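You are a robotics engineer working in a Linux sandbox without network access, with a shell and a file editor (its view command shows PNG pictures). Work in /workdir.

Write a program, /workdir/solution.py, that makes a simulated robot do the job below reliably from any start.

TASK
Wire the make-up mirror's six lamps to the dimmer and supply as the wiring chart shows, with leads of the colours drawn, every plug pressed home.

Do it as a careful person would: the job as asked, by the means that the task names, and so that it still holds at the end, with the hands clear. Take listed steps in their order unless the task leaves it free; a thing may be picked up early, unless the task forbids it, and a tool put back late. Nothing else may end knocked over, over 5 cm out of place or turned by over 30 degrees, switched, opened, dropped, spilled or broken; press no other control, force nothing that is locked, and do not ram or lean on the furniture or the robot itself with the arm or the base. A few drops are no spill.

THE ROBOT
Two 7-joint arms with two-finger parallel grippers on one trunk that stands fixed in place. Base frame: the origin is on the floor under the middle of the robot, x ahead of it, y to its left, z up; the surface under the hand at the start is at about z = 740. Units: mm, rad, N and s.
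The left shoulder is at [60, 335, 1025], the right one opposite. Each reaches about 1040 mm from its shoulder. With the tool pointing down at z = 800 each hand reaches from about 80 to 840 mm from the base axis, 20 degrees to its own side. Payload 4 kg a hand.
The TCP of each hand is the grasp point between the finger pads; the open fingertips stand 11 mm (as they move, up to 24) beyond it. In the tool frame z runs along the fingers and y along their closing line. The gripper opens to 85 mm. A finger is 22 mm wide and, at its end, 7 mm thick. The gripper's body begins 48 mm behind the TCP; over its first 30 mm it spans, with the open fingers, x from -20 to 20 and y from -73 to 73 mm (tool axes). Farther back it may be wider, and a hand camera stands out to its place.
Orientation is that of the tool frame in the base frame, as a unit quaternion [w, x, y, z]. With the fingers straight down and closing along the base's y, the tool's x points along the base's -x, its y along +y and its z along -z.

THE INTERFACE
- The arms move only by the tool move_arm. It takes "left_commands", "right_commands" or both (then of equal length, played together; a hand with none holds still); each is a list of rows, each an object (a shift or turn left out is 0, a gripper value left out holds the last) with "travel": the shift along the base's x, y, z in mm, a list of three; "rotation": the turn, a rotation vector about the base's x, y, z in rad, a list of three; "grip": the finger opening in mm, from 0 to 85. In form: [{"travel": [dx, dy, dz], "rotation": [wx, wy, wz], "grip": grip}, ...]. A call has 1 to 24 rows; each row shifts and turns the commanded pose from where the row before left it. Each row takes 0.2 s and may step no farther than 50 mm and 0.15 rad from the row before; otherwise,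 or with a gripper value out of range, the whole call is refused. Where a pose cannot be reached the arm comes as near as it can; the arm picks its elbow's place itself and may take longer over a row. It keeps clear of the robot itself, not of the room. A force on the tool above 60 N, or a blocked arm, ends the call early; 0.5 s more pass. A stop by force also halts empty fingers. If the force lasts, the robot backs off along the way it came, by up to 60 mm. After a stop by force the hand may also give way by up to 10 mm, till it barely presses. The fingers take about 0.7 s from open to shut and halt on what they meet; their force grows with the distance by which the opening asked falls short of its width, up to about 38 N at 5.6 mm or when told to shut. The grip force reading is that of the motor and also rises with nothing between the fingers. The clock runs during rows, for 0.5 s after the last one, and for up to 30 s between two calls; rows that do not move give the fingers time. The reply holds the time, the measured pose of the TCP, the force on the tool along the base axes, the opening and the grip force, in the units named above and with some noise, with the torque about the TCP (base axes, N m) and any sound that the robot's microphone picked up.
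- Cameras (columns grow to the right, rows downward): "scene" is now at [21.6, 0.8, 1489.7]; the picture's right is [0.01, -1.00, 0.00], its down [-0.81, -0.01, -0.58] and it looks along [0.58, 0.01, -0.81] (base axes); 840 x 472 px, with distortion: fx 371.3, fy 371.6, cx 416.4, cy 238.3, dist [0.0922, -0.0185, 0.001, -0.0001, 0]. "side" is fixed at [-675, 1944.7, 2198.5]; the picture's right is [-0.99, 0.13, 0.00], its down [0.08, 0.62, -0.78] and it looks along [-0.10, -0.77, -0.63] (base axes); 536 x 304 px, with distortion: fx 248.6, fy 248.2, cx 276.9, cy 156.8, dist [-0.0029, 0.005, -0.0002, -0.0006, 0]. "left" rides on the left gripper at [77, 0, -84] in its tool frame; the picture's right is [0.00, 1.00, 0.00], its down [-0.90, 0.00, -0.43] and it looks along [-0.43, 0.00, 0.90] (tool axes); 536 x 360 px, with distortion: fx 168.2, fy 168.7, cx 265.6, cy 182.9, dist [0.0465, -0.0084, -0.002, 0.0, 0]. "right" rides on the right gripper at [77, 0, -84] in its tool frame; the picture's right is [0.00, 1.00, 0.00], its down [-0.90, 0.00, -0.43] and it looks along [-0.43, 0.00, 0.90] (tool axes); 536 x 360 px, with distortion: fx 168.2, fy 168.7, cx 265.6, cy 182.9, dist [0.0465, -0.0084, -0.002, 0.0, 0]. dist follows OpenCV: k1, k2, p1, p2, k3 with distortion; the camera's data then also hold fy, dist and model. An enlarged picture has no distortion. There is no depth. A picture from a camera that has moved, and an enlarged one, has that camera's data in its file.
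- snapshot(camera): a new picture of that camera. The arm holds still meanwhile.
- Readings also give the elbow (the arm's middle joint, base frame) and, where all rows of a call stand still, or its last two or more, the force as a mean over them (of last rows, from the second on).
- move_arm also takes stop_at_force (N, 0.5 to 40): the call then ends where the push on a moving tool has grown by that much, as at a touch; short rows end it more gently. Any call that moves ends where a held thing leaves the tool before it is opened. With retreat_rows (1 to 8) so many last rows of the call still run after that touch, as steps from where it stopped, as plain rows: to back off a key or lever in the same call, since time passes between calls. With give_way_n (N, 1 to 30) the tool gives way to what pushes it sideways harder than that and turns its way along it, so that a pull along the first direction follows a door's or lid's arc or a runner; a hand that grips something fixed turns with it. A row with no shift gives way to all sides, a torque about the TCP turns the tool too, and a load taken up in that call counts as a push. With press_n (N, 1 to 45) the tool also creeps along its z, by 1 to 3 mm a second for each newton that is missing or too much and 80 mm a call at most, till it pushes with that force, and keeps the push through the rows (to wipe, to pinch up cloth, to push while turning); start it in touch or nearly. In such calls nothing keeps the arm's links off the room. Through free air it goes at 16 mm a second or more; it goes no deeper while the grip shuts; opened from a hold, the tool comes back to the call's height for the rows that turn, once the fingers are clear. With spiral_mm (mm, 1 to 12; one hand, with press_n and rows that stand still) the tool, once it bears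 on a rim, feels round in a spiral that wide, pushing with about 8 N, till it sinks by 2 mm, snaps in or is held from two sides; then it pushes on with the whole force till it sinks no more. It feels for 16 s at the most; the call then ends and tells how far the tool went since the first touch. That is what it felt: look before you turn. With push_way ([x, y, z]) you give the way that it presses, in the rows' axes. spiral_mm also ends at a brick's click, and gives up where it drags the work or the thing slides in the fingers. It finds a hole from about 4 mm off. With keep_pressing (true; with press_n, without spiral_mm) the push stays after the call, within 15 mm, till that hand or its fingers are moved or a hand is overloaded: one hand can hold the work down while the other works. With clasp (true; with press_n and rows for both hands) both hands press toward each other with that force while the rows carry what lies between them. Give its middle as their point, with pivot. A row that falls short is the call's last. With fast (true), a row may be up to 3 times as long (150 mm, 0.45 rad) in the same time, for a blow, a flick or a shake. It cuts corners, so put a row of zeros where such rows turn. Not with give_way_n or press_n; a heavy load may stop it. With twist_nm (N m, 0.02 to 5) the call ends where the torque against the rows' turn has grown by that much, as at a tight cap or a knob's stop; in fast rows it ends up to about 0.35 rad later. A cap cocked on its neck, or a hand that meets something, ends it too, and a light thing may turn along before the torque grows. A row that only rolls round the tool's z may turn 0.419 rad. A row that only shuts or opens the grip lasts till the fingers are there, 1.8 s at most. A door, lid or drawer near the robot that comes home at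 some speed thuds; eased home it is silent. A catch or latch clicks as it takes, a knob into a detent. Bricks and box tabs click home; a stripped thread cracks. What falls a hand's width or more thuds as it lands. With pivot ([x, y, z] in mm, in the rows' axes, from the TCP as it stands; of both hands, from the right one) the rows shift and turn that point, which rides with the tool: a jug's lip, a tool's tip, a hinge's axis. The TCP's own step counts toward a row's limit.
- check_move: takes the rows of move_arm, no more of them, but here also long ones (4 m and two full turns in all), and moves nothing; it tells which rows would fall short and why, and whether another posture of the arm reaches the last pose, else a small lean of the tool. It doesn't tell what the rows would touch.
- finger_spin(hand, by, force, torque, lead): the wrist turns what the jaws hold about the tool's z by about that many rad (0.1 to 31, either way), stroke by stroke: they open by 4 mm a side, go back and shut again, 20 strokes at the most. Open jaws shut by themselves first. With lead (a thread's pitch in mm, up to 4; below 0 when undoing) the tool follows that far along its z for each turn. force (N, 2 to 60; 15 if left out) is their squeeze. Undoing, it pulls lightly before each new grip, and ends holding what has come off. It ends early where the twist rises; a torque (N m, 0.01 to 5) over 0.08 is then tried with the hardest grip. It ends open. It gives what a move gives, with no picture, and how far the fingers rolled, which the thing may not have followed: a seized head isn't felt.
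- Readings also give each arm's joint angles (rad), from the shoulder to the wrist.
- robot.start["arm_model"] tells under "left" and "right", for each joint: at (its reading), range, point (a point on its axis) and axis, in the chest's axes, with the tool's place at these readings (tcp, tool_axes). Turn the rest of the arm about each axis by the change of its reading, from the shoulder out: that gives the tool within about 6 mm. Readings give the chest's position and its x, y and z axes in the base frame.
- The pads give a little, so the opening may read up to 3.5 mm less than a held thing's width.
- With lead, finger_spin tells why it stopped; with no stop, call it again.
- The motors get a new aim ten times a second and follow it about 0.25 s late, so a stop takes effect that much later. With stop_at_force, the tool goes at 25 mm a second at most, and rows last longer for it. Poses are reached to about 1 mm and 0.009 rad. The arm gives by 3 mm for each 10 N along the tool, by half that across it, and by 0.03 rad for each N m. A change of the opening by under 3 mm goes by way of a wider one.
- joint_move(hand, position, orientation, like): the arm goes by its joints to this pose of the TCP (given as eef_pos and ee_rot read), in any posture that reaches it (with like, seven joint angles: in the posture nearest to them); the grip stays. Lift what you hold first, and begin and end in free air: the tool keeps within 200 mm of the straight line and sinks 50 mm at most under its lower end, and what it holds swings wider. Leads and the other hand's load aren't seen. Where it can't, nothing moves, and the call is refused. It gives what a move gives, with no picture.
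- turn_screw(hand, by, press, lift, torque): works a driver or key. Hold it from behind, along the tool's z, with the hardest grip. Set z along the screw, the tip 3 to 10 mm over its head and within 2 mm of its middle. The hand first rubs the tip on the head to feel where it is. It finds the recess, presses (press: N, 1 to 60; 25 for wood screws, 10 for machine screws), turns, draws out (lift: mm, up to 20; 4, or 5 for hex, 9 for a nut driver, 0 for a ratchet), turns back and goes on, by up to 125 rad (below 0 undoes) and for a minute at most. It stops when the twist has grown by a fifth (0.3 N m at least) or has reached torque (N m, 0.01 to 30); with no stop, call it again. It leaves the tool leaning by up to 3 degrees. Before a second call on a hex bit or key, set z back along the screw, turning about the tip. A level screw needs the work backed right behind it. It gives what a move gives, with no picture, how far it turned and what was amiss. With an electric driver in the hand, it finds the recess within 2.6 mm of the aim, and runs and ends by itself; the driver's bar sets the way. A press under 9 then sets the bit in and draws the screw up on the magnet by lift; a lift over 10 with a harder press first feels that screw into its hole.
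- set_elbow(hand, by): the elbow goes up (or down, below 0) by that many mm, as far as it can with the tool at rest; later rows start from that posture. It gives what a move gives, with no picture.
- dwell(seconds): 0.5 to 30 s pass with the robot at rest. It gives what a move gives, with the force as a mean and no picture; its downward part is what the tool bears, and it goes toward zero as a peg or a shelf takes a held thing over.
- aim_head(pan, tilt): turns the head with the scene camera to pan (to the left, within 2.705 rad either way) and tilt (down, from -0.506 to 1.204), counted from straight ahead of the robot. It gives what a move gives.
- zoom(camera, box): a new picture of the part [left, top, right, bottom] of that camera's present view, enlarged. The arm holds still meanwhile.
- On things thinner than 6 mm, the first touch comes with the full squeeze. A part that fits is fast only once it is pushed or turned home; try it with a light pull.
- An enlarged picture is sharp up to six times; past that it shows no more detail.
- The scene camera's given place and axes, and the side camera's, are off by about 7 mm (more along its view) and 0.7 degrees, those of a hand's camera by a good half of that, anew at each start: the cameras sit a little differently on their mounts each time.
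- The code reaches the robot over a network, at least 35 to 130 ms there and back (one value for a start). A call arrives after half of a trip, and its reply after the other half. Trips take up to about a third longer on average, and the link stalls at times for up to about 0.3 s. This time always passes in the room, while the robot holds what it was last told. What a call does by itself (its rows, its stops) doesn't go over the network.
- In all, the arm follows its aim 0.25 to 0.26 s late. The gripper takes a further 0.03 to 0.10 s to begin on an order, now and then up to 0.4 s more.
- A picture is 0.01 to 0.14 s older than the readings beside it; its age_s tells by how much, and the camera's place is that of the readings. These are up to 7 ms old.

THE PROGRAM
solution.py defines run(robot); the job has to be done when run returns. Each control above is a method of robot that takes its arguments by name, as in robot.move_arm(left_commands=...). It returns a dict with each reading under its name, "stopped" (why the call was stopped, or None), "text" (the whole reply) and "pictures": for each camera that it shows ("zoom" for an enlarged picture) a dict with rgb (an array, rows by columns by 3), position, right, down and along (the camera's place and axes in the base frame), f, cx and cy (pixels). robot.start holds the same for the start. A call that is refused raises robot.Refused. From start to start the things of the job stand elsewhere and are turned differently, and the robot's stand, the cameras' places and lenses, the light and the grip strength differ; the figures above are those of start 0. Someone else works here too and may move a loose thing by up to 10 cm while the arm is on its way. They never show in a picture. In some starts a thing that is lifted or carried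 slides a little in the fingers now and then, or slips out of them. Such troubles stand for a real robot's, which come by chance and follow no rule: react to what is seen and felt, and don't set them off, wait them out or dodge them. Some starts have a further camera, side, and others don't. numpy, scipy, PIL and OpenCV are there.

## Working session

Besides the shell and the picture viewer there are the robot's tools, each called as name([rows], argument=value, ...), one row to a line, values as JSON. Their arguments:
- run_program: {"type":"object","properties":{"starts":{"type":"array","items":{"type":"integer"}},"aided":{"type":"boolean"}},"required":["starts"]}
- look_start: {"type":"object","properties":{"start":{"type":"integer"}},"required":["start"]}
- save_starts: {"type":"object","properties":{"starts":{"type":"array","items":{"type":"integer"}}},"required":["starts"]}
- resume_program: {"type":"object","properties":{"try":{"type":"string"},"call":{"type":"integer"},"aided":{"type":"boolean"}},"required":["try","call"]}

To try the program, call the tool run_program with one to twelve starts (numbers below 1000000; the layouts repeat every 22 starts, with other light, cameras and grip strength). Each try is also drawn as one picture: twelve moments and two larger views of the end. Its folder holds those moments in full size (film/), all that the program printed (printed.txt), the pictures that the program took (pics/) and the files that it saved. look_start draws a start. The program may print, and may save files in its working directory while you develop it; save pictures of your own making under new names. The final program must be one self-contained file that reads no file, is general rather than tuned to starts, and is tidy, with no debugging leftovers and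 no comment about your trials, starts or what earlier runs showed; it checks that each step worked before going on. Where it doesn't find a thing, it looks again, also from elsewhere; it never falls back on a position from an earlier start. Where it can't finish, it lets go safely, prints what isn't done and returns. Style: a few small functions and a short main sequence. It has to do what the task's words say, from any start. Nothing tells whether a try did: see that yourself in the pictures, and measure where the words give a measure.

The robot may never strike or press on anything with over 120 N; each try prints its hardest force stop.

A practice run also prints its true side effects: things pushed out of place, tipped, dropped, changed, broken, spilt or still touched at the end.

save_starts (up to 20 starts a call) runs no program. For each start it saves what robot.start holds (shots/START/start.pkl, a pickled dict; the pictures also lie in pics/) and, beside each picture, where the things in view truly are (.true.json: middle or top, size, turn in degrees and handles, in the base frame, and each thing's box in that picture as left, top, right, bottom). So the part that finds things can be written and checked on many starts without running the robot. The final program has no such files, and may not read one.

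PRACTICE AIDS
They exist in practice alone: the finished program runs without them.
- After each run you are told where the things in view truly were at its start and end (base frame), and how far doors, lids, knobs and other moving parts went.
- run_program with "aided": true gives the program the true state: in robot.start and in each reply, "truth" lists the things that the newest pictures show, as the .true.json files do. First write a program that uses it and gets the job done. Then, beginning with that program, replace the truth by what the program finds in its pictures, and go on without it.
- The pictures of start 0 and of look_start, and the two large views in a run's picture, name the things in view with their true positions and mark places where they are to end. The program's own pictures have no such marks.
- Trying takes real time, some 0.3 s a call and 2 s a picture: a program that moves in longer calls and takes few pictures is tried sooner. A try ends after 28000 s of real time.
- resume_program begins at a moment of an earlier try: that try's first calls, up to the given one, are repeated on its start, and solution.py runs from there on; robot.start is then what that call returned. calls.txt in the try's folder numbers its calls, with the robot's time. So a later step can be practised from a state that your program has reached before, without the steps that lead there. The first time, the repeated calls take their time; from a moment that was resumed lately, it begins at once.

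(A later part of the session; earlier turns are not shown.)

View /workdir/v/a.png

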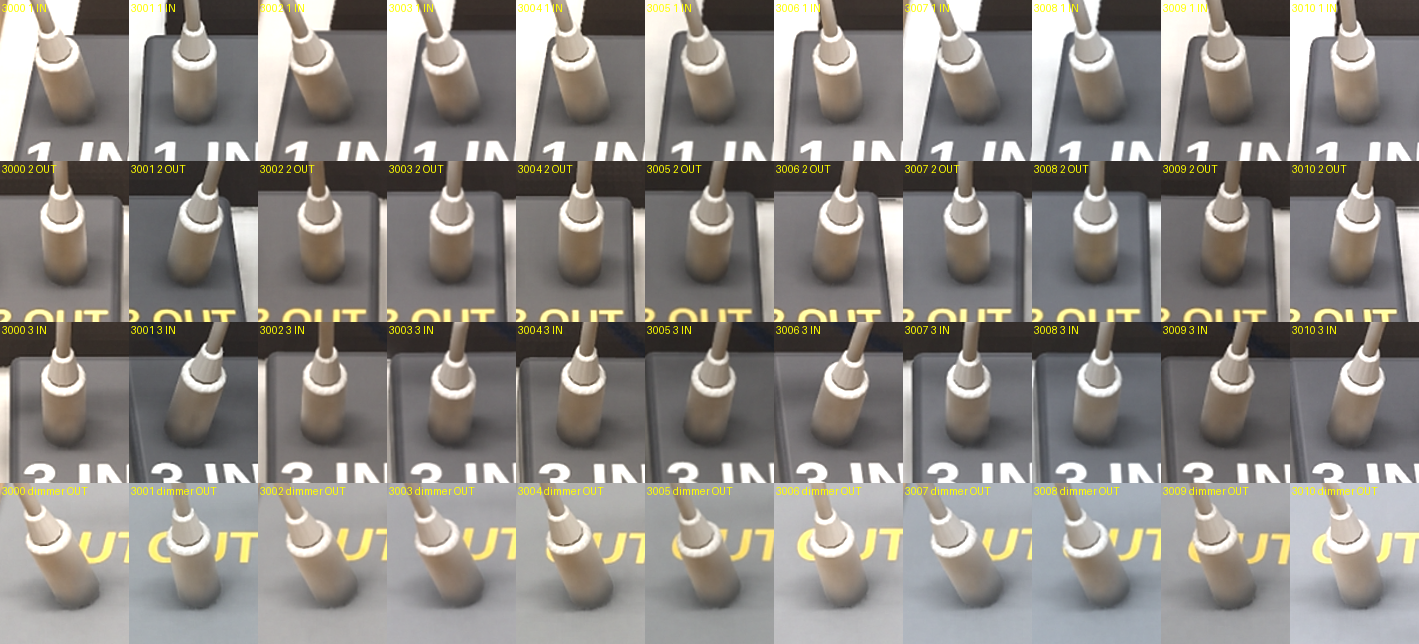

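View /workdir/runs/064_start3010/film.png

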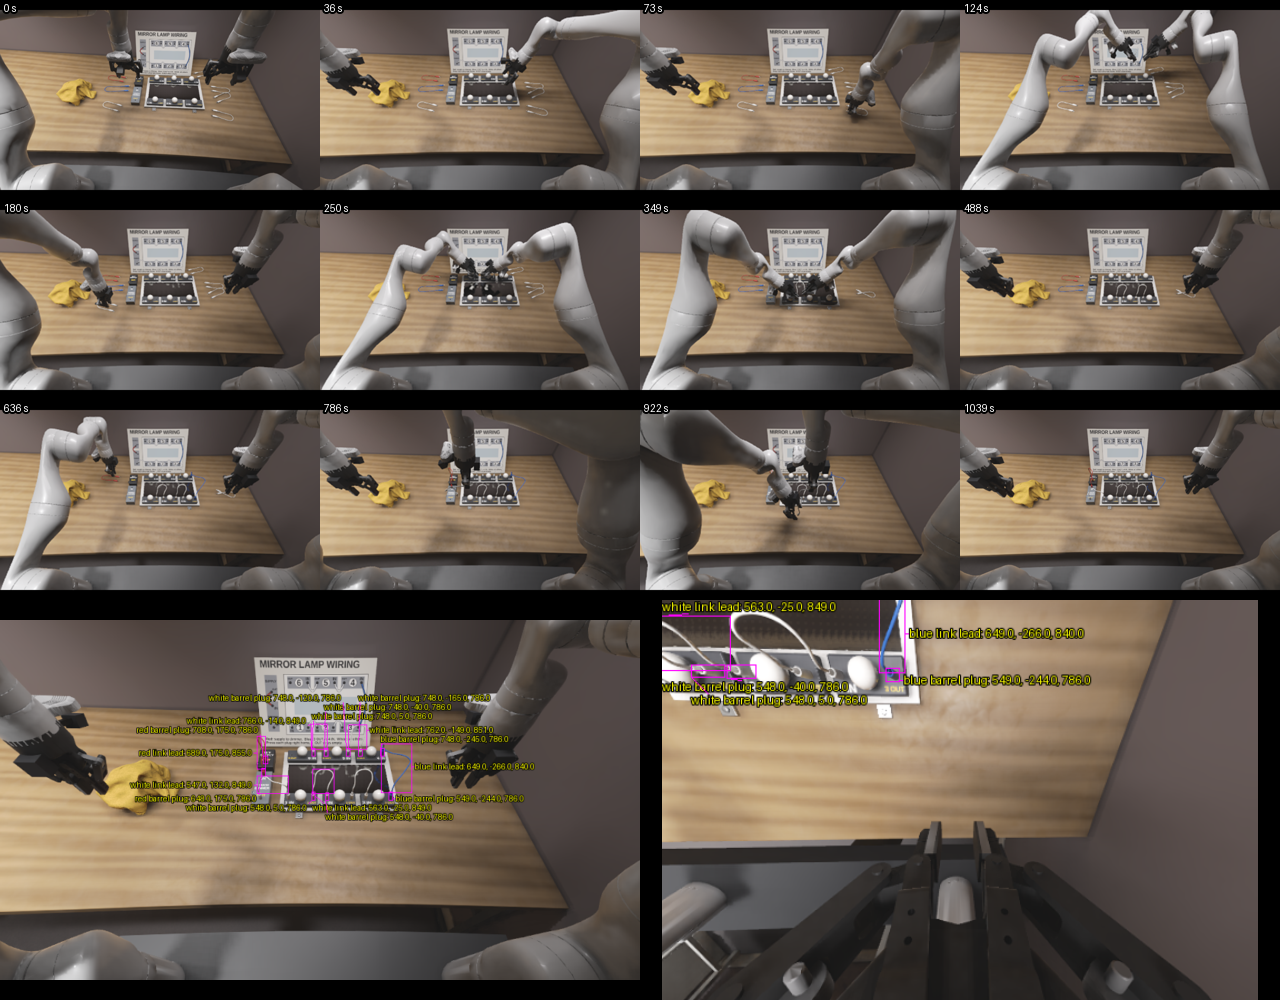

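run_program(starts=[3011,3012,3013,3014,3015,3016,3017,3018,3019,3020,3021])

```text
start 3011: the program ran to its end; ended at 930 s after 480 calls; force stops 0; side effects: none; picture: runs/065_start3011/film.png
truly, at the start (base frame, mm): red link lead middle [738.0, 535.0, 743.0]; red barrel plug middle [701.0, 468.0, 745.0], turned -18.0 degrees; red barrel plug middle [744.0, 459.0, 745.0], turned 176.0 degrees; blue link lead middle [607.0, 518.0, 742.0]; blue barrel plug middle [605.0, 422.0, 745.0], turned 12.0 degrees; blue barrel plug middle [648.0, 431.0, 745.0], turned -169.0 degrees; white link lead middle [521.0, 519.0, 743.0]; white barrel plug middle [504.0, 449.0, 745.0], turned 0.0 degrees; white barrel plug middle [548.0, 452.0, 745.0], turned -170.0 degrees; white link lead middle [439.0, -119.0, 743.0]; white barrel plug middle [382.0, -76.0, 745.0], turned 39.0 degrees; white barrel plug middle [418.0, -51.0, 745.0], turned -150.0 degrees; white link lead middle [572.0, -249.0, 743.0]; white barrel plug middle [579.0, -178.0, 745.0], turned -19.0 degrees; white barrel plug middle [619.0, -196.0, 745.0], turned 151.0 degrees; white link lead middle [696.0, -268.0, 743.0]
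truly, at the end (base frame, mm): red link lead middle [689.0, 326.0, 855.0]; red barrel plug middle [708.0, 325.0, 786.0], turned 165.0 degrees; red barrel plug middle [648.0, 325.0, 786.0], turned -145.0 degrees; blue link lead middle [653.0, -68.0, 824.0]; blue barrel plug middle [548.0, -95.0, 786.0], turned 92.0 degrees; blue barrel plug middle [748.0, -96.0, 786.0], turned -108.0 degrees; white link lead middle [763.0, 138.0, 850.0]; white barrel plug middle [748.0, 156.0, 786.0], turned 173.0 degrees; white barrel plug middle [748.0, 110.0, 786.0], turned 168.0 degrees; white link lead middle [760.0, 2.0, 851.0]; white barrel plug middle [748.0, -15.0, 786.0], turned -164.0 degrees; white barrel plug middle [748.0, 30.0, 786.0], turned 148.0 degrees; white link lead middle [563.0, 120.0, 848.0]; white barrel plug middle [548.0, 110.0, 786.0], turned 131.0 degrees; white barrel plug middle [548.0, 155.0, 786.0], turned 151.0 degrees; white link lead middle [558.0, -5.0, 846.0]
Setback from dimmer OUT to 1 IN: stopped in row 8 (right hand): the held thing left the tool; the commanded pose is now the measured one
All seven leads are plugged in.

start 3012: the program ran to its end; ended at 861 s after 467 calls; force stops 0; side effects: none; picture: runs/065_start3012/film.png
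truly, at the start (base frame, mm): red link lead middle [731.0, 374.0, 743.0]; red barrel plug middle [690.0, 309.0, 745.0], turned -21.0 degrees; red barrel plug middle [733.0, 297.0, 745.0], turned 173.0 degrees; blue link lead middle [582.0, 413.0, 742.0]; blue barrel plug middle [595.0, 318.0, 745.0], turned 22.0 degrees; blue barrel plug middle [636.0, 334.0, 745.0], turned -159.0 degrees; white link lead middle [354.0, 326.0, 743.0]; white barrel plug middle [362.0, 255.0, 745.0], turned 19.0 degrees; white barrel plug middle [402.0, 273.0, 745.0], turned -150.0 degrees; white link lead middle [375.0, -212.0, 743.0]; white barrel plug middle [329.0, -158.0, 745.0], turned 26.0 degrees; white barrel plug middle [370.0, -141.0, 745.0], turned -163.0 degrees; white link lead middle [496.0, -347.0, 743.0]; white barrel plug middle [474.0, -278.0, 745.0], turned 4.0 degrees; white barrel plug middle [518.0, -279.0, 745.0], turned 175.0 degrees; white link lead middle [572.0, -372.0, 743.0]
truly, at the end (base frame, mm): red link lead middle [639.0, 226.0, 855.0]; red barrel plug middle [658.0, 226.0, 786.0], turned 159.0 degrees; red barrel plug middle [598.0, 225.0, 786.0], turned -139.0 degrees; blue link lead middle [603.0, -168.0, 825.0]; blue barrel plug middle [498.0, -195.0, 786.0], turned 104.0 degrees; blue barrel plug middle [698.0, -195.0, 786.0], turned -121.0 degrees; white link lead middle [712.0, -87.0, 850.0]; white barrel plug middle [698.0, -70.0, 786.0], turned 163.0 degrees; white barrel plug middle [698.0, -115.0, 786.0], turned -145.0 degrees; white link lead middle [711.0, 25.0, 850.0]; white barrel plug middle [698.0, 10.0, 786.0], turned 165.0 degrees; white barrel plug middle [698.0, 55.0, 786.0], turned 151.0 degrees; white link lead middle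 [510.0, 26.0, 850.0]; white barrel plug middle [497.0, 10.0, 786.0], turned -164.0 degrees; white barrel plug middle [498.0, 56.0, 786.0], turned 153.0 degrees; white link lead middle [507.0, -101.0, 851.0]
All seven leads are plugged in.

start 3013: the program ran to its end; ended at 841 s after 441 calls; force stops 0; side effects: none; picture: runs/065_start3013/film.png
truly, at the start (base frame, mm): red link lead middle [781.0, 434.0, 743.0]; red barrel plug middle [740.0, 370.0, 745.0], turned -21.0 degrees; red barrel plug middle [782.0, 358.0, 745.0], turned 172.0 degrees; blue link lead middle [635.0, 482.0, 742.0]; blue barrel plug middle [576.0, 406.0, 745.0], turned -24.0 degrees; blue barrel plug middle [616.0, 388.0, 745.0], turned 155.0 degrees; white link lead middle [405.0, 321.0, 743.0]; white barrel plug middle [390.0, 251.0, 745.0], turned 2.0 degrees; white barrel plug middle [434.0, 256.0, 745.0], turned -168.0 degrees; white link lead middle [442.0, -288.0, 743.0]; white barrel plug middle [386.0, -244.0, 745.0], turned 38.0 degrees; white barrel plug middle [422.0, -220.0, 745.0], turned -151.0 degrees; white link lead middle [581.0, -330.0, 743.0]; white barrel plug middle [541.0, -271.0, 745.0], turned 20.0 degrees; white barrel plug middle [583.0, -258.0, 745.0], turned -169.0 degrees; white link lead middle [643.0, -298.0, 743.0]
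truly, at the end (base frame, mm): red link lead middle [616.0, 299.0, 844.0]; red barrel plug middle [598.0, 275.0, 786.0], turned -73.0 degrees; red barrel plug middle [658.0, 275.0, 786.0], turned 75.0 degrees; blue link lead middle [603.0, -117.0, 825.0]; blue barrel plug middle [498.0, -145.0, 786.0], turned 103.0 degrees; blue barrel plug middle [698.0, -145.0, 786.0], turned -119.0 degrees; white link lead middle [715.0, 87.0, 850.0]; white barrel plug middle [698.0, 105.0, 786.0], turned 166.0 degrees; white barrel plug middle [698.0, 60.0, 786.0], turned 178.0 degrees; white link lead middle [711.0, -48.0, 851.0]; white barrel plug middle [698.0, -65.0, 786.0], turned -163.0 degrees; white barrel plug middle [698.0, -20.0, 786.0], turned 147.0 degrees; white link lead middle [511.0, 75.0, 849.0]; white barrel plug middle [498.0, 60.0, 786.0], turned -165.0 degrees; white barrel plug middle [498.0, 105.0, 786.0], turned 149.0 degrees; white link lead middle [508.0, -53.0, 849.0]
All seven leads are plugged in.

start 3014: the program ran to its end; ended at 870 s after 463 calls; force stops 0; side effects: none; picture: runs/065_start3014/film.png
truly, at the start (base frame, mm): red link lead middle [781.0, 303.0, 743.0]; red barrel plug middle [744.0, 236.0, 745.0], turned -17.0 degrees; red barrel plug middle [787.0, 227.0, 745.0], turned 176.0 degrees; blue link lead middle [613.0, 367.0, 742.0]; blue barrel plug middle [578.0, 278.0, 745.0], turned -8.0 degrees; blue barrel plug middle [622.0, 272.0, 745.0], turned 171.0 degrees; white link lead middle [412.0, 252.0, 743.0]; white barrel plug middle [361.0, 203.0, 745.0], turned -33.0 degrees; white barrel plug middle [399.0, 182.0, 745.0], turned 157.0 degrees; white link lead middle [421.0, -347.0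, 743.0]; white barrel plug middle [395.0, -280.0, 745.0], turned 7.0 degrees; white barrel plug middle [439.0, -278.0, 745.0], turned 178.0 degrees; white link lead middle [564.0, -404.0, 743.0]; white barrel plug middle [518.0, -350.0, 745.0], turned 27.0 degrees; white barrel plug middle [558.0, -333.0, 745.0], turned -162.0 degrees; white link lead middle [657.0, -440.0, 743.0]
truly, at the end (base frame, mm): red link lead middle [618.0, 200.0, 844.0]; red barrel plug middle [598.0, 175.0, 786.0], turned -74.0 degrees; red barrel plug middle [658.0, 175.0, 786.0], turned 75.0 degrees; blue link lead middle [604.0, -217.0, 826.0]; blue barrel plug middle [498.0, -245.0, 786.0], turned 103.0 degrees; blue barrel plug middle [698.0, -245.0, 786.0], turned -123.0 degrees; white link lead middle [714.0, -136.0, 849.0]; white barrel plug middle [698.0, -120.0, 786.0], turned 164.0 degrees; white barrel plug middle [698.0, -165.0, 786.0], turned -139.0 degrees; white link lead middle [711.0, -25.0, 850.0]; white barrel plug middle [698.0, -40.0, 786.0], turned 168.0 degrees; white barrel plug middle [698.0, 6.0, 786.0], turned 149.0 degrees; white link lead middle [511.0, -25.0, 850.0]; white barrel plug middle [498.0, -40.0, 786.0], turned -165.0 degrees; white barrel plug middle [498.0, 5.0, 786.0], turned 147.0 degrees; white link lead middle [509.0, -152.0, 850.0]
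All seven leads are plugged in.

start 3015: the program ran to its end; ended at 856 s after 467 calls; force stops 0; side effects: none; picture: runs/065_start3015/film.png
truly, at the start (base frame, mm): red link lead middle [823.0, 344.0, 743.0]; red barrel plug middle [775.0, 284.0, 745.0], turned -27.0 degrees; red barrel plug middle [816.0, 268.0, 745.0], turned 166.0 degrees; blue link lead middle [633.0, 431.0, 742.0]; blue barrel plug middle [615.0, 337.0, 745.0], turned 3.0 degrees; blue barrel plug middle [659.0, 339.0, 745.0], turned -178.0 degrees; white link lead middle [472.0, 391.0, 743.0]; white barrel plug middle [462.0, 320.0, 745.0], turned 6.0 degrees; white barrel plug middle [505.0, 328.0, 745.0], turned -164.0 degrees; white link lead middle [412.0, -265.0, 743.0]; white barrel plug middle [379.0, -201.0, 745.0], turned 13.0 degrees; white barrel plug middle [423.0, -194.0, 745.0], turned -176.0 degrees; white link lead middle [551.0, -338.0, 743.0]; white barrel plug middle [527.0, -270.0, 745.0], turned 6.0 degrees; white barrel plug middle [571.0, -269.0, 745.0], turned 176.0 degrees; white link lead middle [621.0, -392.0, 743.0]
truly, at the end (base frame, mm): red link lead middle [640.0, 225.0, 855.0]; red barrel plug middle [658.0, 225.0, 786.0], turned 160.0 degrees; red barrel plug middle [598.0, 225.0, 786.0], turned -133.0 degrees; blue link lead middle [604.0, -166.0, 825.0]; blue barrel plug middle [498.0, -195.0, 786.0], turned 103.0 degrees; blue barrel plug middle [698.0, -195.0, 786.0], turned -119.0 degrees; white link lead middle [716.0, 39.0, 849.0]; white barrel plug middle [698.0, 55.0, 786.0], turned 162.0 degrees; white barrel plug middle [698.0, 11.0, 786.0], turned -176.0 degrees; white link lead middle [711.0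, -98.0, 851.0]; white barrel plug middle [698.0, -115.0, 786.0], turned -163.0 degrees; white barrel plug middle [698.0, -70.0, 786.0], turned 149.0 degrees; white link lead middle [512.0, 26.0, 850.0]; white barrel plug middle [498.0, 10.0, 786.0], turned -165.0 degrees; white barrel plug middle [498.0, 55.0, 786.0], turned 152.0 degrees; white link lead middle [508.0, -102.0, 849.0]
All seven leads are plugged in.

start 3016: the program ran to its end; ended at 858 s after 463 calls; force stops 0; side effects: none; picture: runs/065_start3016/film.png
truly, at the start (base frame, mm): red link lead middle [784.0, 400.0, 743.0]; red barrel plug middle [736.0, 341.0, 745.0], turned -28.0 degrees; red barrel plug middle [777.0, 324.0, 745.0], turned 166.0 degrees; blue link lead middle [664.0, 444.0, 742.0]; blue barrel plug middle [631.0, 354.0, 745.0], turned -7.0 degrees; blue barrel plug middle [675.0, 349.0, 745.0], turned 172.0 degrees; white link lead middle [494.0, 413.0, 743.0]; white barrel plug middle [491.0, 341.0, 745.0], turned 11.0 degrees; white barrel plug middle [534.0, 353.0, 745.0], turned -159.0 degrees; white link lead middle [387.0, -297.0, 743.0]; white barrel plug middle [382.0, -226.0, 745.0], turned -10.0 degrees; white barrel plug middle [424.0, -237.0, 745.0], turned 161.0 degrees; white link lead middle [544.0, -372.0, 743.0]; white barrel plug middle [527.0, -303.0, 745.0], turned 0.0 degrees; white barrel plug middle [571.0, -306.0, 745.0], turned 171.0 degrees; white link lead middle [665.0, -384.0, 743.0]
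truly, at the end (base frame, mm): red link lead middle [689.0, 228.0, 855.0]; red barrel plug middle [708.0, 225.0, 786.0], turned 161.0 degrees; red barrel plug middle [648.0, 225.0, 786.0], turned -131.0 degrees; blue link lead middle [654.0, -167.0, 824.0]; blue barrel plug middle [548.0, -195.0, 786.0], turned 102.0 degrees; blue barrel plug middle [748.0, -195.0, 786.0], turned -121.0 degrees; white link lead middle [763.0, 36.0, 850.0]; white barrel plug middle [748.0, 55.0, 786.0], turned 165.0 degrees; white barrel plug middle [748.0, 10.0, 786.0], turned 167.0 degrees; white link lead middle [762.0, -98.0, 850.0]; white barrel plug middle [748.0, -115.0, 786.0], turned -163.0 degrees; white barrel plug middle [748.0, -70.0, 786.0], turned 155.0 degrees; white link lead middle [562.0, 24.0, 849.0]; white barrel plug middle [548.0, 10.0, 786.0], turned -164.0 degrees; white barrel plug middle [548.0, 55.0, 786.0], turned 151.0 degrees; white link lead middle [559.0, -103.0, 848.0]
All seven leads are plugged in.

start 3017: the program ran to its end; ended at 859 s after 466 calls; force stops 0; side effects: none; picture: runs/065_start3017/film.png
truly, at the start (base frame, mm): red link lead middle [825.0, 347.0, 743.0]; red barrel plug middle [808.0, 273.0, 745.0], turned -2.0 degrees; red barrel plug middle [852.0, 276.0, 745.0], turned -168.0 degrees; blue link lead middle [575.0, 488.0, 742.0]; blue barrel plug middle [549.0, 396.0, 745.0], turned -2.0 degrees; blue barrel plug middle [593.0, 394.0, 745.0], turned 177.0 degrees; white link lead middle [409.0, 428.0, 743.0]; white barrel plug middle [413.0, 356.0, 745.0], turned 16.0 degrees; white barrel plug middle [454.0, 372.0, 745.0], turned -154.0 degrees; white link lead middle [396.0, -216.0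, 743.0]; white barrel plug middle [341.0, -171.0, 745.0], turned 37.0 degrees; white barrel plug middle [378.0, -147.0, 745.0], turned -153.0 degrees; white link lead middle [505.0, -294.0, 743.0]; white barrel plug middle [493.0, -224.0, 745.0], turned -4.0 degrees; white barrel plug middle [536.0, -230.0, 745.0], turned 167.0 degrees; white link lead middle [634.0, -291.0, 743.0]
truly, at the end (base frame, mm): red link lead middle [638.0, 281.0, 855.0]; red barrel plug middle [658.0, 275.0, 786.0], turned 167.0 degrees; red barrel plug middle [598.0, 276.0, 786.0], turned -151.0 degrees; blue link lead middle [596.0, -165.0, 841.0]; blue barrel plug middle [698.0, -145.0, 786.0], turned -96.0 degrees; blue barrel plug middle [498.0, -145.0, 786.0], turned 73.0 degrees; white link lead middle [715.0, 89.0, 850.0]; white barrel plug middle [698.0, 106.0, 786.0], turned 166.0 degrees; white barrel plug middle [698.0, 60.0, 786.0], turned 179.0 degrees; white link lead middle [711.0, -47.0, 851.0]; white barrel plug middle [698.0, -65.0, 786.0], turned -165.0 degrees; white barrel plug middle [698.0, -20.0, 786.0], turned 153.0 degrees; white link lead middle [511.0, 75.0, 850.0]; white barrel plug middle [498.0, 60.0, 786.0], turned -165.0 degrees; white barrel plug middle [498.0, 105.0, 786.0], turned 146.0 degrees; white link lead middle [509.0, -53.0, 848.0]
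All seven leads are plugged in.

start 3018: the program ran to its end; ended at 852 s after 458 calls; force stops 0; side effects: none; picture: runs/065_start3018/film.png
truly, at the start (base frame, mm): red link lead middle [787.0, 277.0, 743.0]; red barrel plug middle [744.0, 214.0, 745.0], turned -23.0 degrees; red barrel plug middle [786.0, 201.0, 745.0], turned 170.0 degrees; blue link lead middle [634.0, 338.0, 742.0]; blue barrel plug middle [613.0, 244.0, 745.0], turned 1.0 degrees; blue barrel plug middle [657.0, 245.0, 745.0], turned 180.0 degrees; white link lead middle [428.0, 233.0, 743.0]; white barrel plug middle [430.0, 162.0, 745.0], turned 16.0 degrees; white barrel plug middle [472.0, 177.0, 745.0], turned -154.0 degrees; white link lead middle [475.0, -397.0, 743.0]; white barrel plug middle [439.0, -336.0, 745.0], turned 17.0 degrees; white barrel plug middle [481.0, -326.0, 745.0], turned -173.0 degrees; white link lead middle [547.0, -438.0, 743.0]; white barrel plug middle [534.0, -368.0, 745.0], turned -3.0 degrees; white barrel plug middle [577.0, -373.0, 745.0], turned 168.0 degrees; white link lead middle [695.0, -469.0, 743.0]
truly, at the end (base frame, mm): red link lead middle [692.0, 121.0, 853.0]; red barrel plug middle [708.0, 125.0, 786.0], turned 157.0 degrees; red barrel plug middle [648.0, 125.0, 786.0], turned -109.0 degrees; blue link lead middle [655.0, -263.0, 826.0]; blue barrel plug middle [548.0, -295.0, 786.0], turned 116.0 degrees; blue barrel plug middle [748.0, -295.0, 786.0], turned -124.0 degrees; white link lead middle [767.0, -61.0, 848.0]; white barrel plug middle [748.0, -44.0, 786.0], turned 165.0 degrees; white barrel plug middle [749.0, -89.0, 786.0], turned 169.0 degrees; white link lead middle [763.0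, -198.0, 850.0]; white barrel plug middle [748.0, -215.0, 786.0], turned -164.0 degrees; white barrel plug middle [748.0, -170.0, 786.0], turned 165.0 degrees; white link lead middle [562.0, -77.0, 846.0]; white barrel plug middle [547.0, -89.0, 786.0], turned -168.0 degrees; white barrel plug middle [548.0, -45.0, 786.0], turned 153.0 degrees; white link lead middle [560.0, -197.0, 849.0]
All seven leads are plugged in.

start 3019: the program ran to its end; ended at 873 s after 469 calls; force stops 0; side effects: none; picture: runs/065_start3019/film.png
truly, at the start (base frame, mm): red link lead middle [717.0, 410.0, 743.0]; red barrel plug middle [718.0, 334.0, 745.0], turned 12.0 degrees; red barrel plug middle [760.0, 347.0, 745.0], turned -155.0 degrees; blue link lead middle [642.0, 443.0, 742.0]; blue barrel plug middle [622.0, 350.0, 745.0], turned 2.0 degrees; blue barrel plug middle [666.0, 350.0, 745.0], turned -179.0 degrees; white link lead middle [450.0, 356.0, 743.0]; white barrel plug middle [453.0, 284.0, 745.0], turned 16.0 degrees; white barrel plug middle [494.0, 300.0, 745.0], turned -154.0 degrees; white link lead middle [448.0, -369.0, 743.0]; white barrel plug middle [454.0, -298.0, 745.0], turned -18.0 degrees; white barrel plug middle [494.0, -315.0, 745.0], turned 152.0 degrees; white link lead middle [576.0, -350.0, 743.0]; white barrel plug middle [570.0, -279.0, 745.0], turned -9.0 degrees; white barrel plug middle [613.0, -289.0, 745.0], turned 162.0 degrees; white link lead middle [711.0, -351.0, 743.0]
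truly, at the end (base frame, mm): red link lead middle [690.0, 224.0, 855.0]; red barrel plug middle [708.0, 225.0, 786.0], turned 159.0 degrees; red barrel plug middle [648.0, 225.0, 786.0], turned -136.0 degrees; blue link lead middle [655.0, -166.0, 828.0]; blue barrel plug middle [548.0, -195.0, 786.0], turned 101.0 degrees; blue barrel plug middle [748.0, -195.0, 786.0], turned -117.0 degrees; white link lead middle [766.0, 38.0, 849.0]; white barrel plug middle [748.0, 55.0, 786.0], turned 162.0 degrees; white barrel plug middle [748.0, 10.0, 786.0], turned -171.0 degrees; white link lead middle [762.0, -98.0, 851.0]; white barrel plug middle [748.0, -115.0, 786.0], turned -168.0 degrees; white barrel plug middle [748.0, -70.0, 786.0], turned 158.0 degrees; white link lead middle [532.0, -95.0, 850.0]; white barrel plug middle [548.0, -70.0, 786.0], turned 31.0 degrees; white barrel plug middle [548.0, -116.0, 786.0], turned -52.0 degrees; white link lead middle [562.0, 24.0, 849.0]
All seven leads are plugged in.

start 3020: the program ran to its end; ended at 905 s after 466 calls; force stops 0; side effects: none; picture: runs/065_start3020/film.png
truly, at the start (base frame, mm): red link lead middle [761.0, 385.0, 743.0]; red barrel plug middle [745.0, 310.0, 745.0], turned -1.0 degrees; red barrel plug middle [789.0, 314.0, 745.0], turned -166.0 degrees; blue link lead middle [594.0, 417.0, 742.0]; blue barrel plug middle [612.0, 323.0, 745.0], turned 24.0 degrees; blue barrel plug middle [652.0, 341.0, 745.0], turned -157.0 degrees; white link lead middle [373.0, 310.0, 743.0]; white barrel plug middle [394.0, 241.0, 745.0], turned 31.0 degrees; white barrel plug middle [430.0, 267.0, 745.0], turned -139.0 degrees; white link lead middle [427.0,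 -369.0, 743.0]; white barrel plug middle [401.0, -303.0, 745.0], turned 8.0 degrees; white barrel plug middle [445.0, -300.0, 745.0], turned 178.0 degrees; white link lead middle [577.0, -391.0, 743.0]; white barrel plug middle [535.0, -333.0, 745.0], turned -174.0 degrees; white barrel plug middle [577.0, -320.0, 745.0], turned 24.0 degrees; white link lead middle [626.0, -342.0, 745.0]
truly, at the end (base frame, mm): red link lead middle [610.0, 251.0, 828.0]; red barrel plug middle [598.0, 225.0, 786.0], turned -106.0 degrees; red barrel plug middle [658.0, 225.0, 786.0], turned 102.0 degrees; blue link lead middle [602.0, -168.0, 824.0]; blue barrel plug middle [498.0, -195.0, 786.0], turned 101.0 degrees; blue barrel plug middle [698.0, -195.0, 786.0], turned -110.0 degrees; white link lead middle [690.0, 37.0, 852.0]; white barrel plug middle [698.0, 10.0, 786.0], turned -100.0 degrees; white barrel plug middle [698.0, 55.0, 786.0], turned 63.0 degrees; white link lead middle [711.0, -98.0, 851.0]; white barrel plug middle [698.0, -115.0, 786.0], turned -163.0 degrees; white barrel plug middle [698.0, -69.0, 786.0], turned 140.0 degrees; white link lead middle [511.0, 26.0, 850.0]; white barrel plug middle [498.0, 10.0, 786.0], turned -160.0 degrees; white barrel plug middle [498.0, 56.0, 786.0], turned 141.0 degrees; white link lead middle [510.0, -101.0, 848.0]
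Setback from 6 IN to 5 OUT: stopped in row 7 (left hand): the held thing left the tool; the commanded pose is now the measured one
All seven leads are plugged in.

start 3021: the program ran to its end; ended at 871 s after 465 calls; force stops 0; side effects: none; picture: runs/065_start3021/film.png
truly, at the start (base frame, mm): red link lead middle [721.0, 441.0, 743.0]; red barrel plug middle [715.0, 365.0, 745.0], turned 7.0 degrees; red barrel plug middle [758.0, 375.0, 745.0], turned -159.0 degrees; blue link lead middle [655.0, 455.0, 742.0]; blue barrel plug middle [613.0, 369.0, 745.0], turned -13.0 degrees; blue barrel plug middle [656.0, 359.0, 745.0], turned 167.0 degrees; white link lead middle [490.0, 467.0, 743.0]; white barrel plug middle [496.0, 396.0, 745.0], turned 18.0 degrees; white barrel plug middle [536.0, 413.0, 745.0], turned -152.0 degrees; white link lead middle [460.0, -295.0, 743.0]; white barrel plug middle [433.0, -229.0, 745.0], turned 8.0 degrees; white barrel plug middle [477.0, -226.0, 745.0], turned 179.0 degrees; white link lead middle [535.0, -343.0, 743.0]; white barrel plug middle [532.0, -272.0, 745.0], turned -11.0 degrees; white barrel plug middle [575.0, -284.0, 745.0], turned 159.0 degrees; white link lead middle [651.0, -342.0, 743.0]
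truly, at the end (base frame, mm): red link lead middle [640.0, 274.0, 855.0]; red barrel plug middle [658.0, 275.0, 786.0], turned 162.0 degrees; red barrel plug middle [598.0, 275.0, 786.0], turned -138.0 degrees; blue link lead middle [604.0, -117.0, 824.0]; blue barrel plug middle [498.0, -145.0, 786.0], turned 101.0 degrees; blue barrel plug middle [698.0, -145.0, 786.0], turned -122.0 degrees; white link lead middle [714.0, 87.0, 850.0]; white barrel plug middle [698.0, 105.0, 786.0], turned 169.0 degrees; white barrel plug middle [698.0, 60.0, 786.0], turned 169.0 degrees; white link lead middle [712.0, -48.0, 851.0]; white barrel plug middle [698.0, -65.0, 786.0], turned -165.0 degrees; white barrel plug middle [698.0, -20.0, 786.0], turned 157.0 degrees; white link lead middle [511.0, 76.0, 849.0]; white barrel plug middle [498.0, 60.0, 786.0], turned -166.0 degrees; white barrel plug middle [498.0, 105.0, 786.0], turned 158.0 degrees; white link lead middle [509.0, -53.0, 848.0]
All seven leads are plugged in.
```

```bash
cd /workdir && cat runs/064_start3010/printed.txt; grep -i -n "thud\|left the tool\|stopped" runs/064_start3010/calls.txt | cut -c1-160 | head -20; sed -n 735,1095p solution.py
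```

```text
Setback from dimmer OUT to 1 IN: the free plug can't be got at
Setback from dimmer OUT to 1 IN: the free plug can't be got at
All seven leads are plugged in.
    plug = rig.plug_in_hand(hand)
    facing = -SIDE[hand] * np.sign(plug.axis[0]) * angle
    aside = np.sign(plug.axis[0]) * (60 + 12 * plug.axis[2])
    drop = LENGTH[colour] - 7 + 40 * plug.axis[2] + middle(plug)[2]
    return Pose(handover(mirror) - aside * heading(facing) + drop * UP, facing)


def plan_socket(hand, mirror, name, balls):
    """Find the bearing and the lean with which a hand gets at a socket best."""
    def cost(target):
        pose = holding_pose(Plug(target.at - BARREL * UP, UP), target.facing, target.lean)
        return awkwardness(hand, pose, balls) + 4 * abs(target.facing - SIDE[hand] * np.pi / 2) + 4 * target.lean

    widest = 90 if SOCKETS[name][0] < 0 else 120  # near the robot, leaning toward it would straighten the wrist
    ways = product(SIDE[hand] * np.radians(range(60, widest + 1, 5)), np.radians((39, 44, 49)))
    return min((Target(name, mirror.sockets([name])[0], *way) for way in ways), key=cost)


# --------------------------------------------------------------- the steps

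def rise_clear(rig, hand, mirror):
    """Raise an empty hand over the leads; tells whether one had caught on a knuckle and had to be slipped off."""
    low, height, caught = rig.pose(hand).backed(-8), mirror.centre[2] + OVER_LEADS + 50, False
    for aside in np.sign(low.at[0] - mirror.centre[0]) * np.array([35, 45, -20, 40]):
        if not rig.move({hand: rig.pose(hand).raised(hand, height)}, stop_at_force=4):
            return caught
        caught = True
        rig.move({hand: low}, step=5)
        rig.grip(hand, 5)
        rig.move({hand: low.shifted((aside, 0, 0))}, step=5, stop_at_force=5)
    rig.move({hand: rig.pose(hand).raised(hand, height)}, step=10)
    return caught


def draw_clear(rig, mirror):
    """Open the empty hands, draw them off along their fingers, then up; tells whether they tugged at a lead."""
    for hand in rig.empty_hands():
        if rig.opening(hand) < 20:
            rig.grip(hand, 24)
    low = [hand for hand in rig.empty_hands() if rig.pose(hand).at[2] < mirror.centre[2] + OVER_LEADS]
    rig.move({hand: rig.pose(hand).backed(43) for hand in low}, step=15)
    return any([rise_clear(rig, hand, mirror) for hand in low])


def lift(rig, mirror, colour):
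    """Lift the held lead till it is clear of all else."""
    height = mirror.centre[2] + OVER_LEADS + 30 + LENGTH[colour] * (len(rig.held) == 1)
    rig.move({hand: rig.pose(hand).raised(hand, height) for hand in rig.held}, step=25)


def bring_forward(rig, mirror, colour):
    """Lift the held lead and bring it before the mirror."""
    lift(rig, mirror, colour)
    goals = {}
    for hand in rig.held:
        pose = rig.pose(hand)
        y = pose.at[1] if len(rig.held) == 1 else 75 * SIDE[hand]
        goals[hand] = pose._replace(at=np.array([handover(mirror)[0], y, pose.at[2]]))
    rig.move(goals, step=30)


def take_lying(rig, mirror, colour, hand, plug, flip, lean):
    """Look closely at a lying plug and take hold of it."""
    pose = lifting_pose(hand, plug, flip, lean)
    rig.grip(hand, 50)
    rig.move({hand: pose.backed(60).raised(hand, mirror.centre[2] + OVER_LEADS + 60)})
    rig.move({hand: pose.backed(60)}, rest=4)
    plug, its_colour = lying_plug(rig.look(hand, middle(plug), 50), middle(plug), 12)
    if its_colour != colour:
        raise Miss("the plug isn't where it lay")
    pose = lifting_pose(hand, plug, np.sign(plug.axis @ pose.axes[:, 0]), lean)
    rig.grip(hand, 22)
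    rig.settle(hand, pose.backed(14))
    rig.move({hand: pose}, step=4, rest=1, stop_at_force=12)
    rig.clasp(hand, plug, ready=False)


def fetch_lead(rig, mirror, colour, balls):
    """Pick up the lead of a colour that lies most freely, rather by a plug that hasn't been tried."""
    rig.park()
    spots = mirror.to_base([(*spot, BODY_R - SOCKET_HEIGHT) for spot in SURVEY_SPOTS])
    plugs = [(plug, 100 * clutter + 25 * times_among(plug, rig.tried))
             for plug, clutter in search_bench(rig, mirror, spots, colour)]
    grasp = choose_grasp(rig, plugs, balls)
    rig.tried.append(grasp.plug)
    take_lying(rig, mirror, colour, *grasp)
    bring_forward(rig, mirror, colour)


def take_hanging(rig, hand, mirror, offer, lean):
    """Take the plug that hangs from the other hand when that is in its offering pose."""
    def sight(expected, half, radius):
        return hanging_plug([rig.look(camera, middle(expected), half) for camera in ("scene", hand)], expected, radius)

    out = heading(OUTWARD[hand])
    pose = holding_pose(plug_about(handover(mirror), UP), OUTWARD[hand], lean)
    rig.grip(hand, 70)
    rig.move({OTHER[hand]: offer, hand: pose.shifted(120 * out + 30 * UP)})
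    rig.move({hand: pose.shifted(55 * out)}, rest=10)
    plug = sight(plug_about(handover(mirror), unit(UP + 0.15 * out)), 85, 65)
    if middle(plug)[2] > handover(mirror)[2] + 30:
        raise Miss("the plug hangs too close under the other hand")
    for further in np.radians((0, 1, 3, 5)):  # leaning further makes room for a lead that bulges toward the hand
        spot = middle(plug)
        between = plug_about(spot, unit((plug.axis @ out) * out + plug.axis * UP))
        rig.settle(hand, holding_pose(between, OUTWARD[hand], lean + further))
        plug = sight(plug, 55, 25)
        if np.linalg.norm(middle(plug) - spot) < 2.5:
            rig.clasp(hand, plug, ready=True)
            return
    raise Miss("the hanging plug doesn't keep still")


def let_hang(rig, hand, mirror, colour, slack=8):
    """Let one hand's plug go. A lead keeps its bends, so one fresh from the bench is first drawn out straight."""
    other, out = OTHER[hand], np.array([0, SIDE[hand], 0])
    high, facing = offering_pose(rig, other, mirror, colour), offering_pose(rig, hand, mirror, colour).facing
    if abs(rig.plug_in_hand(hand).axis[2]) > 0.5:
        rig.move({other: high, hand: upright_at(rig, hand, handover(mirror), facing)}, step=20, stop_at_force=3)
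    else:
        high = high.shifted((50 - LENGTH[colour] / 2) * out)
        pose = Pose(np.zeros(3), facing, 0.5 * out)
        far, own = high.to_base(rig.plug_in_hand(other)), pose.to_base(rig.plug_in_hand(hand))
        taut = pose.shifted(far.tip + SLEEVE * far.axis - own.tip - (SLEEVE + LENGTH[colour]) * own.axis)
        rig.move({other: high.shifted(25 * out - 50 * UP), hand: taut.shifted(115 * UP - 17 * out)}, step=20)
        rig.move({other: high, hand: taut.shifted(23 * own.axis)}, step=20)
        rig.move({hand: taut.shifted(slack * own.axis)}, step=1.5, stop_at_force=3)
    if other in rig.held:
        rig.release(hand, 70)
        rig.move({hand: rig.pose(hand).shifted(40 * out + 20 * UP)})


def straighten(rig, hand, mirror, colour, balls):
    """Trail the other hand's lead on the bench, where its free plug lies flat; take that and pull the kinks out."""
    rig.park()
    end = trailing_end(mirror, OTHER[hand])
    strays = [plug for plug, _ in survey(rig.look("scene", end, 190), mirror, end, colour)]
    lay_down(rig, mirror, colour)
    plugs = [(plug, np.linalg.norm(middle(plug) - end)) for plug, _ in search_bench(rig, mirror, [end], colour, strays)]
    holder = rig.pose(OTHER[hand])
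    grasp = choose_grasp(rig, plugs, np.vstack([balls, hand_balls(holder)]))
    pose = lifting_pose(*grasp)
    if not rig.held or crowding(pose, hand_balls(holder)) or SIDE[hand] * (pose.at - holder.at)[1] < 45:
        raise Miss("the free plug can't be got at")
    take_lying(rig, mirror, colour, *grasp)
    lift(rig, mirror, colour)
    let_hang(rig, hand, mirror, colour, slack=-12)


def take_free_end(rig, hand, mirror, colour, lean, balls):
    """Take the held lead's other plug. If that hangs askew whichever way the lead is turned, straighten the lead."""
    for angle in (np.pi / 2, 0.5):
        with suppress(Miss):
            take_hanging(rig, hand, mirror, offering_pose(rig, OTHER[hand], mirror, colour, angle), lean)
            return
    straighten(rig, hand, mirror, colour, balls)


def take_standing(rig, hand, target):
    """Take hold of the plug that stands in a socket."""
    plug = Plug(target.at - BARREL * UP, UP)
    pose = holding_pose(plug, target.facing, target.lean)
    rig.grip(hand, 22)
    rig.move({hand: pose.backed(45).raised(hand, target.at[2] + OVER_LEADS + 50)})
    rig.move({hand: pose.backed(45)})
    rig.settle(hand, pose)
    del rig.filled[target.name]
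    rig.clasp(hand, plug, ready=False)
    rig.filled[target.name] = False


def feel_for_hole(rig, hand, target, in_doubt):
    """Set the held plug down. If it may have slid in the fingers, dab it along that line till its tip dips in."""
    pose, depths = upright_at(rig, hand, target.at, target.facing), {}

    def dab(aside):
        above = pose.shifted(aside * heading(target.facing) + (5 - min(depths.values(), default=-2)) * UP)
        rig.settle(hand, above)
        rig.move({hand: above.shifted(-16 * UP)}, step=0.9, stop_at_force=3)
        depths[aside] = pose.at[2] - rig.pose(hand).at[2]

    dab(0)
    if -2 < depths[0] < DIP + 1.2 and not in_doubt:
        return
    for aside in (-3, 3, -6, 6, -9, 9, -12, 12):
        dab(aside)
        if aside > 0 and np.ptp(list(depths.values())) > DIP / 4:
            break
    deepest = max(depths, key=lambda aside: depths[aside] - abs(aside) / 30)
    if deepest != aside:
        dab(deepest)


def push_down(rig, hand, force):
    """Push the held plug down till it bears with that force."""
    rig.move({hand: rig.pose(hand).shifted(-35 * UP)}, step=1.5, stop_at_force=force)


def press_home(rig, hand, target):
    """Feel the held plug into its socket till it snaps, push on so that it sits flush, and let it go."""
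    plug = rig.plug_in_hand(hand)
    for force, in_doubt in ((18, False), (24, True)):
        feel_for_hole(rig, hand, target, in_doubt)
        rig.play({hand: [STILL] * 4}, press_n=force, spiral_mm=5, push_way=[0, 0, -1])
        snapped, tip = rig.heard("snap"), rig.pose(hand).to_base(plug).tip
        if snapped or np.linalg.norm(tip + BARREL * UP - target.at) < 3.5:
            push_down(rig, hand, force)
            rig.filled[target.name] = snapped or rig.heard("snap")
            rig.release(hand, 24)
            return
        rig.move({hand: rig.pose(hand).shifted(20 * UP)}, step=10)
    rig.held[hand] = Hold(rig.plug_in_hand(hand), ready=False)
    raise Setback(f"the plug didn't go into {target.name}")


def plug_in(rig, mirror, targets):
    """Carry both plugs over their sockets and press them home."""
    def over_sockets(aside, rise):
        return {hand: upright_at(rig, hand, target.at + (0, aside * SIDE[hand], rise), target.facing)
                for hand, target in targets.items()}

    rig.move({hand: upright_at(rig, hand, handover(mirror) + (0, 50 * side, 50), side * np.pi / 2)
              for hand, side in SIDE.items()}, step=20)
    rig.move({hand: pose.raised(hand, pose.at[2]) for hand, pose in over_sockets(12, OVER_LEADS + 15).items()})
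    rig.move(over_sockets(6, 30), step=25)
    if sum(hold.ready for hold in rig.held.values()) < 2:
        raise Setback("a plug slid on the way")
    for hand in SIDE:
        press_home(rig, hand, targets[hand])
    if draw_clear(rig, mirror):
        rig.filled.update({target.name: False for target in targets.values()})


def press_again(rig, hand, mirror, target):
    """Press a plug that is in its socket but may not be home."""
    rig.park()
    take_standing(rig, hand, target)
    push_down(rig, hand, 22)
    rig.filled[target.name] = hand in rig.held
    rig.release(hand, 24)
    draw_clear(rig, mirror)


def pull_out(rig, hand, mirror, colour, target):
    """Unplug a lead whose other end has to be taken anew. The arm pulls best leaning toward its shoulder."""
    rig.park()
    take_standing(rig, hand, target._replace(facing=bearing(Pose(target.at, 0.0).arm(hand)), lean=-0.55))
    goal = rig.pose(hand).shifted(20 * UP)
    rig.move({hand: goal}, step=2, rest=2, stop_at_force=30)
    if rig.pose(hand).at[2] < goal.at[2] - 6 or hand not in rig.held:
        rig.release(hand, 24)
        raise Setback(f"the plug doesn't come out of {target.name}")
    del rig.filled[target.name]
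    bring_forward(rig, mirror, colour)


def lay_down(rig, mirror, colour):
    """Lower the held lead onto the bare bench before the mirror. One hand alone draws it out on the way down."""
    rig.park()
    goals = {}
    for hand in rig.held:
        high, end = offering_pose(rig, hand, mirror, colour), trailing_end(mirror, hand)
        if len(rig.held) == 1:
            rig.move({hand: high._replace(at=end).raised(hand, high.at[2])}, rest=5)
        out, lean = np.array([0, SIDE[hand], 0]), max(0.4 - abs(rig.plug_in_hand(hand).axis[2]), 0.1)
        goals[hand] = Pose(end + (LENGTH[colour] / len(rig.held) + 50) * out + 42 * UP, high.facing, lean * out)
    rig.move(goals, step=18, rest=15)


def inspect(rig, mirror):
    """Look at every plug, and note those that don't seem to be home."""
    rig.park()
    for name, socket in zip(SOCKETS, mirror.sockets()):
        if rig.filled.get(name):
            rig.filled[name] = looks_home(rig.look("scene", socket, 70), socket)


# ----------------------------------------------------------------- the job

def is_wired(rig, lead):
    return all(rig.filled.get(name) for name in (lead.left, lead.right))


def ends_in(rig, lead):
    """The hands whose sockets hold a plug of this lead."""
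    return [hand for hand in SIDE if getattr(lead, hand) in rig.filled]


def next_step(rig, mirror, lead):
    """Do what comes next for a lead, going by what the hands hold and what is plugged in."""
    balls = obstacles(mirror, [other for other in CHART if other != lead and ends_in(rig, other)])
    targets = {hand: plan_socket(hand, mirror, getattr(lead, hand), balls) for hand in SIDE}
    inside = sorted(ends_in(rig, lead), key=lambda hand: rig.filled[targets[hand].name])
    empty, unready = rig.empty_hands(), [hand for hand in rig.held if not rig.held[hand].ready]
    if len(inside) == 2:
        press_again(rig, inside[0], mirror, targets[inside[0]])
    elif inside:
        pull_out(rig, inside[0], mirror, lead.colour, targets[inside[0]])
    elif not rig.held:
        fetch_lead(rig, mirror, lead.colour, balls)
    elif empty:
        take_free_end(rig, empty[0], mirror, lead.colour, targets[empty[0]].lean, balls)
    elif unready:
        let_hang(rig, unready[-1], mirror, lead.colour)
    else:
        plug_in(rig, mirror, targets)


def persist(step, *arguments):
    """Take a step, and again after a setback; gives None if it fails three times."""
    for _ in range(3):
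        try:
            return step(*arguments)
        except Setback as setback:
            print(f"Setback: {setback}")
    return None


def back_off(rig, mirror, lead):
    """After a setback, get the hands, and the lead unless it is plugged in at one end, away from the mirror."""
    if ends_in(rig, lead):
        rig.release_all()
    draw_clear(rig, mirror)
    if any(rig.pose(hand).at[0] > handover(mirror)[0] + 60 for hand in rig.held):
        bring_forward(rig, mirror, lead.colour)


def wire(rig, mirror, lead):
    """Work on a lead till both its plugs are home. After too many setbacks, lay it down and let it go."""
    setbacks = 0
    for _ in range(MOST_STEPS):
        if is_wired(rig, lead) or setbacks >= PATIENCE:
            break
        try:
            next_step(rig, mirror, lead)
        except Setback as setback:
            print(f"Setback from {lead.left} to {lead.right}: {setback}")
            setbacks += PATIENCE if isinstance(setback, Impasse) else 1
            persist(back_off, rig, mirror, lead)
    if rig.held:
        persist(lay_down, rig, mirror, lead.colour)
        persist(rig.release_all)
        persist(draw_clear, rig, mirror)


def unwired(rig):
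    return [lead for lead in CHART if not is_wired(rig, lead)]


def run(robot):
    rig = Rig(robot)
    mirror = persist(measure_mirror, rig)
    for _ in range(ROUNDS):
        if mirror is None or not unwired(rig):
            break
        for lead, _ in product(unwired(rig), range(ATTEMPTS)):
            wire(rig, mirror, lead)
        persist(inspect, rig, mirror)
    persist(rig.park)
    undone = [f"{lead.colour} lead from {lead.left} to {lead.right}" for lead in unwired(rig)]
    print("Not done: " + ", ".join(undone) if undone else "All seven leads are plugged in.")
```

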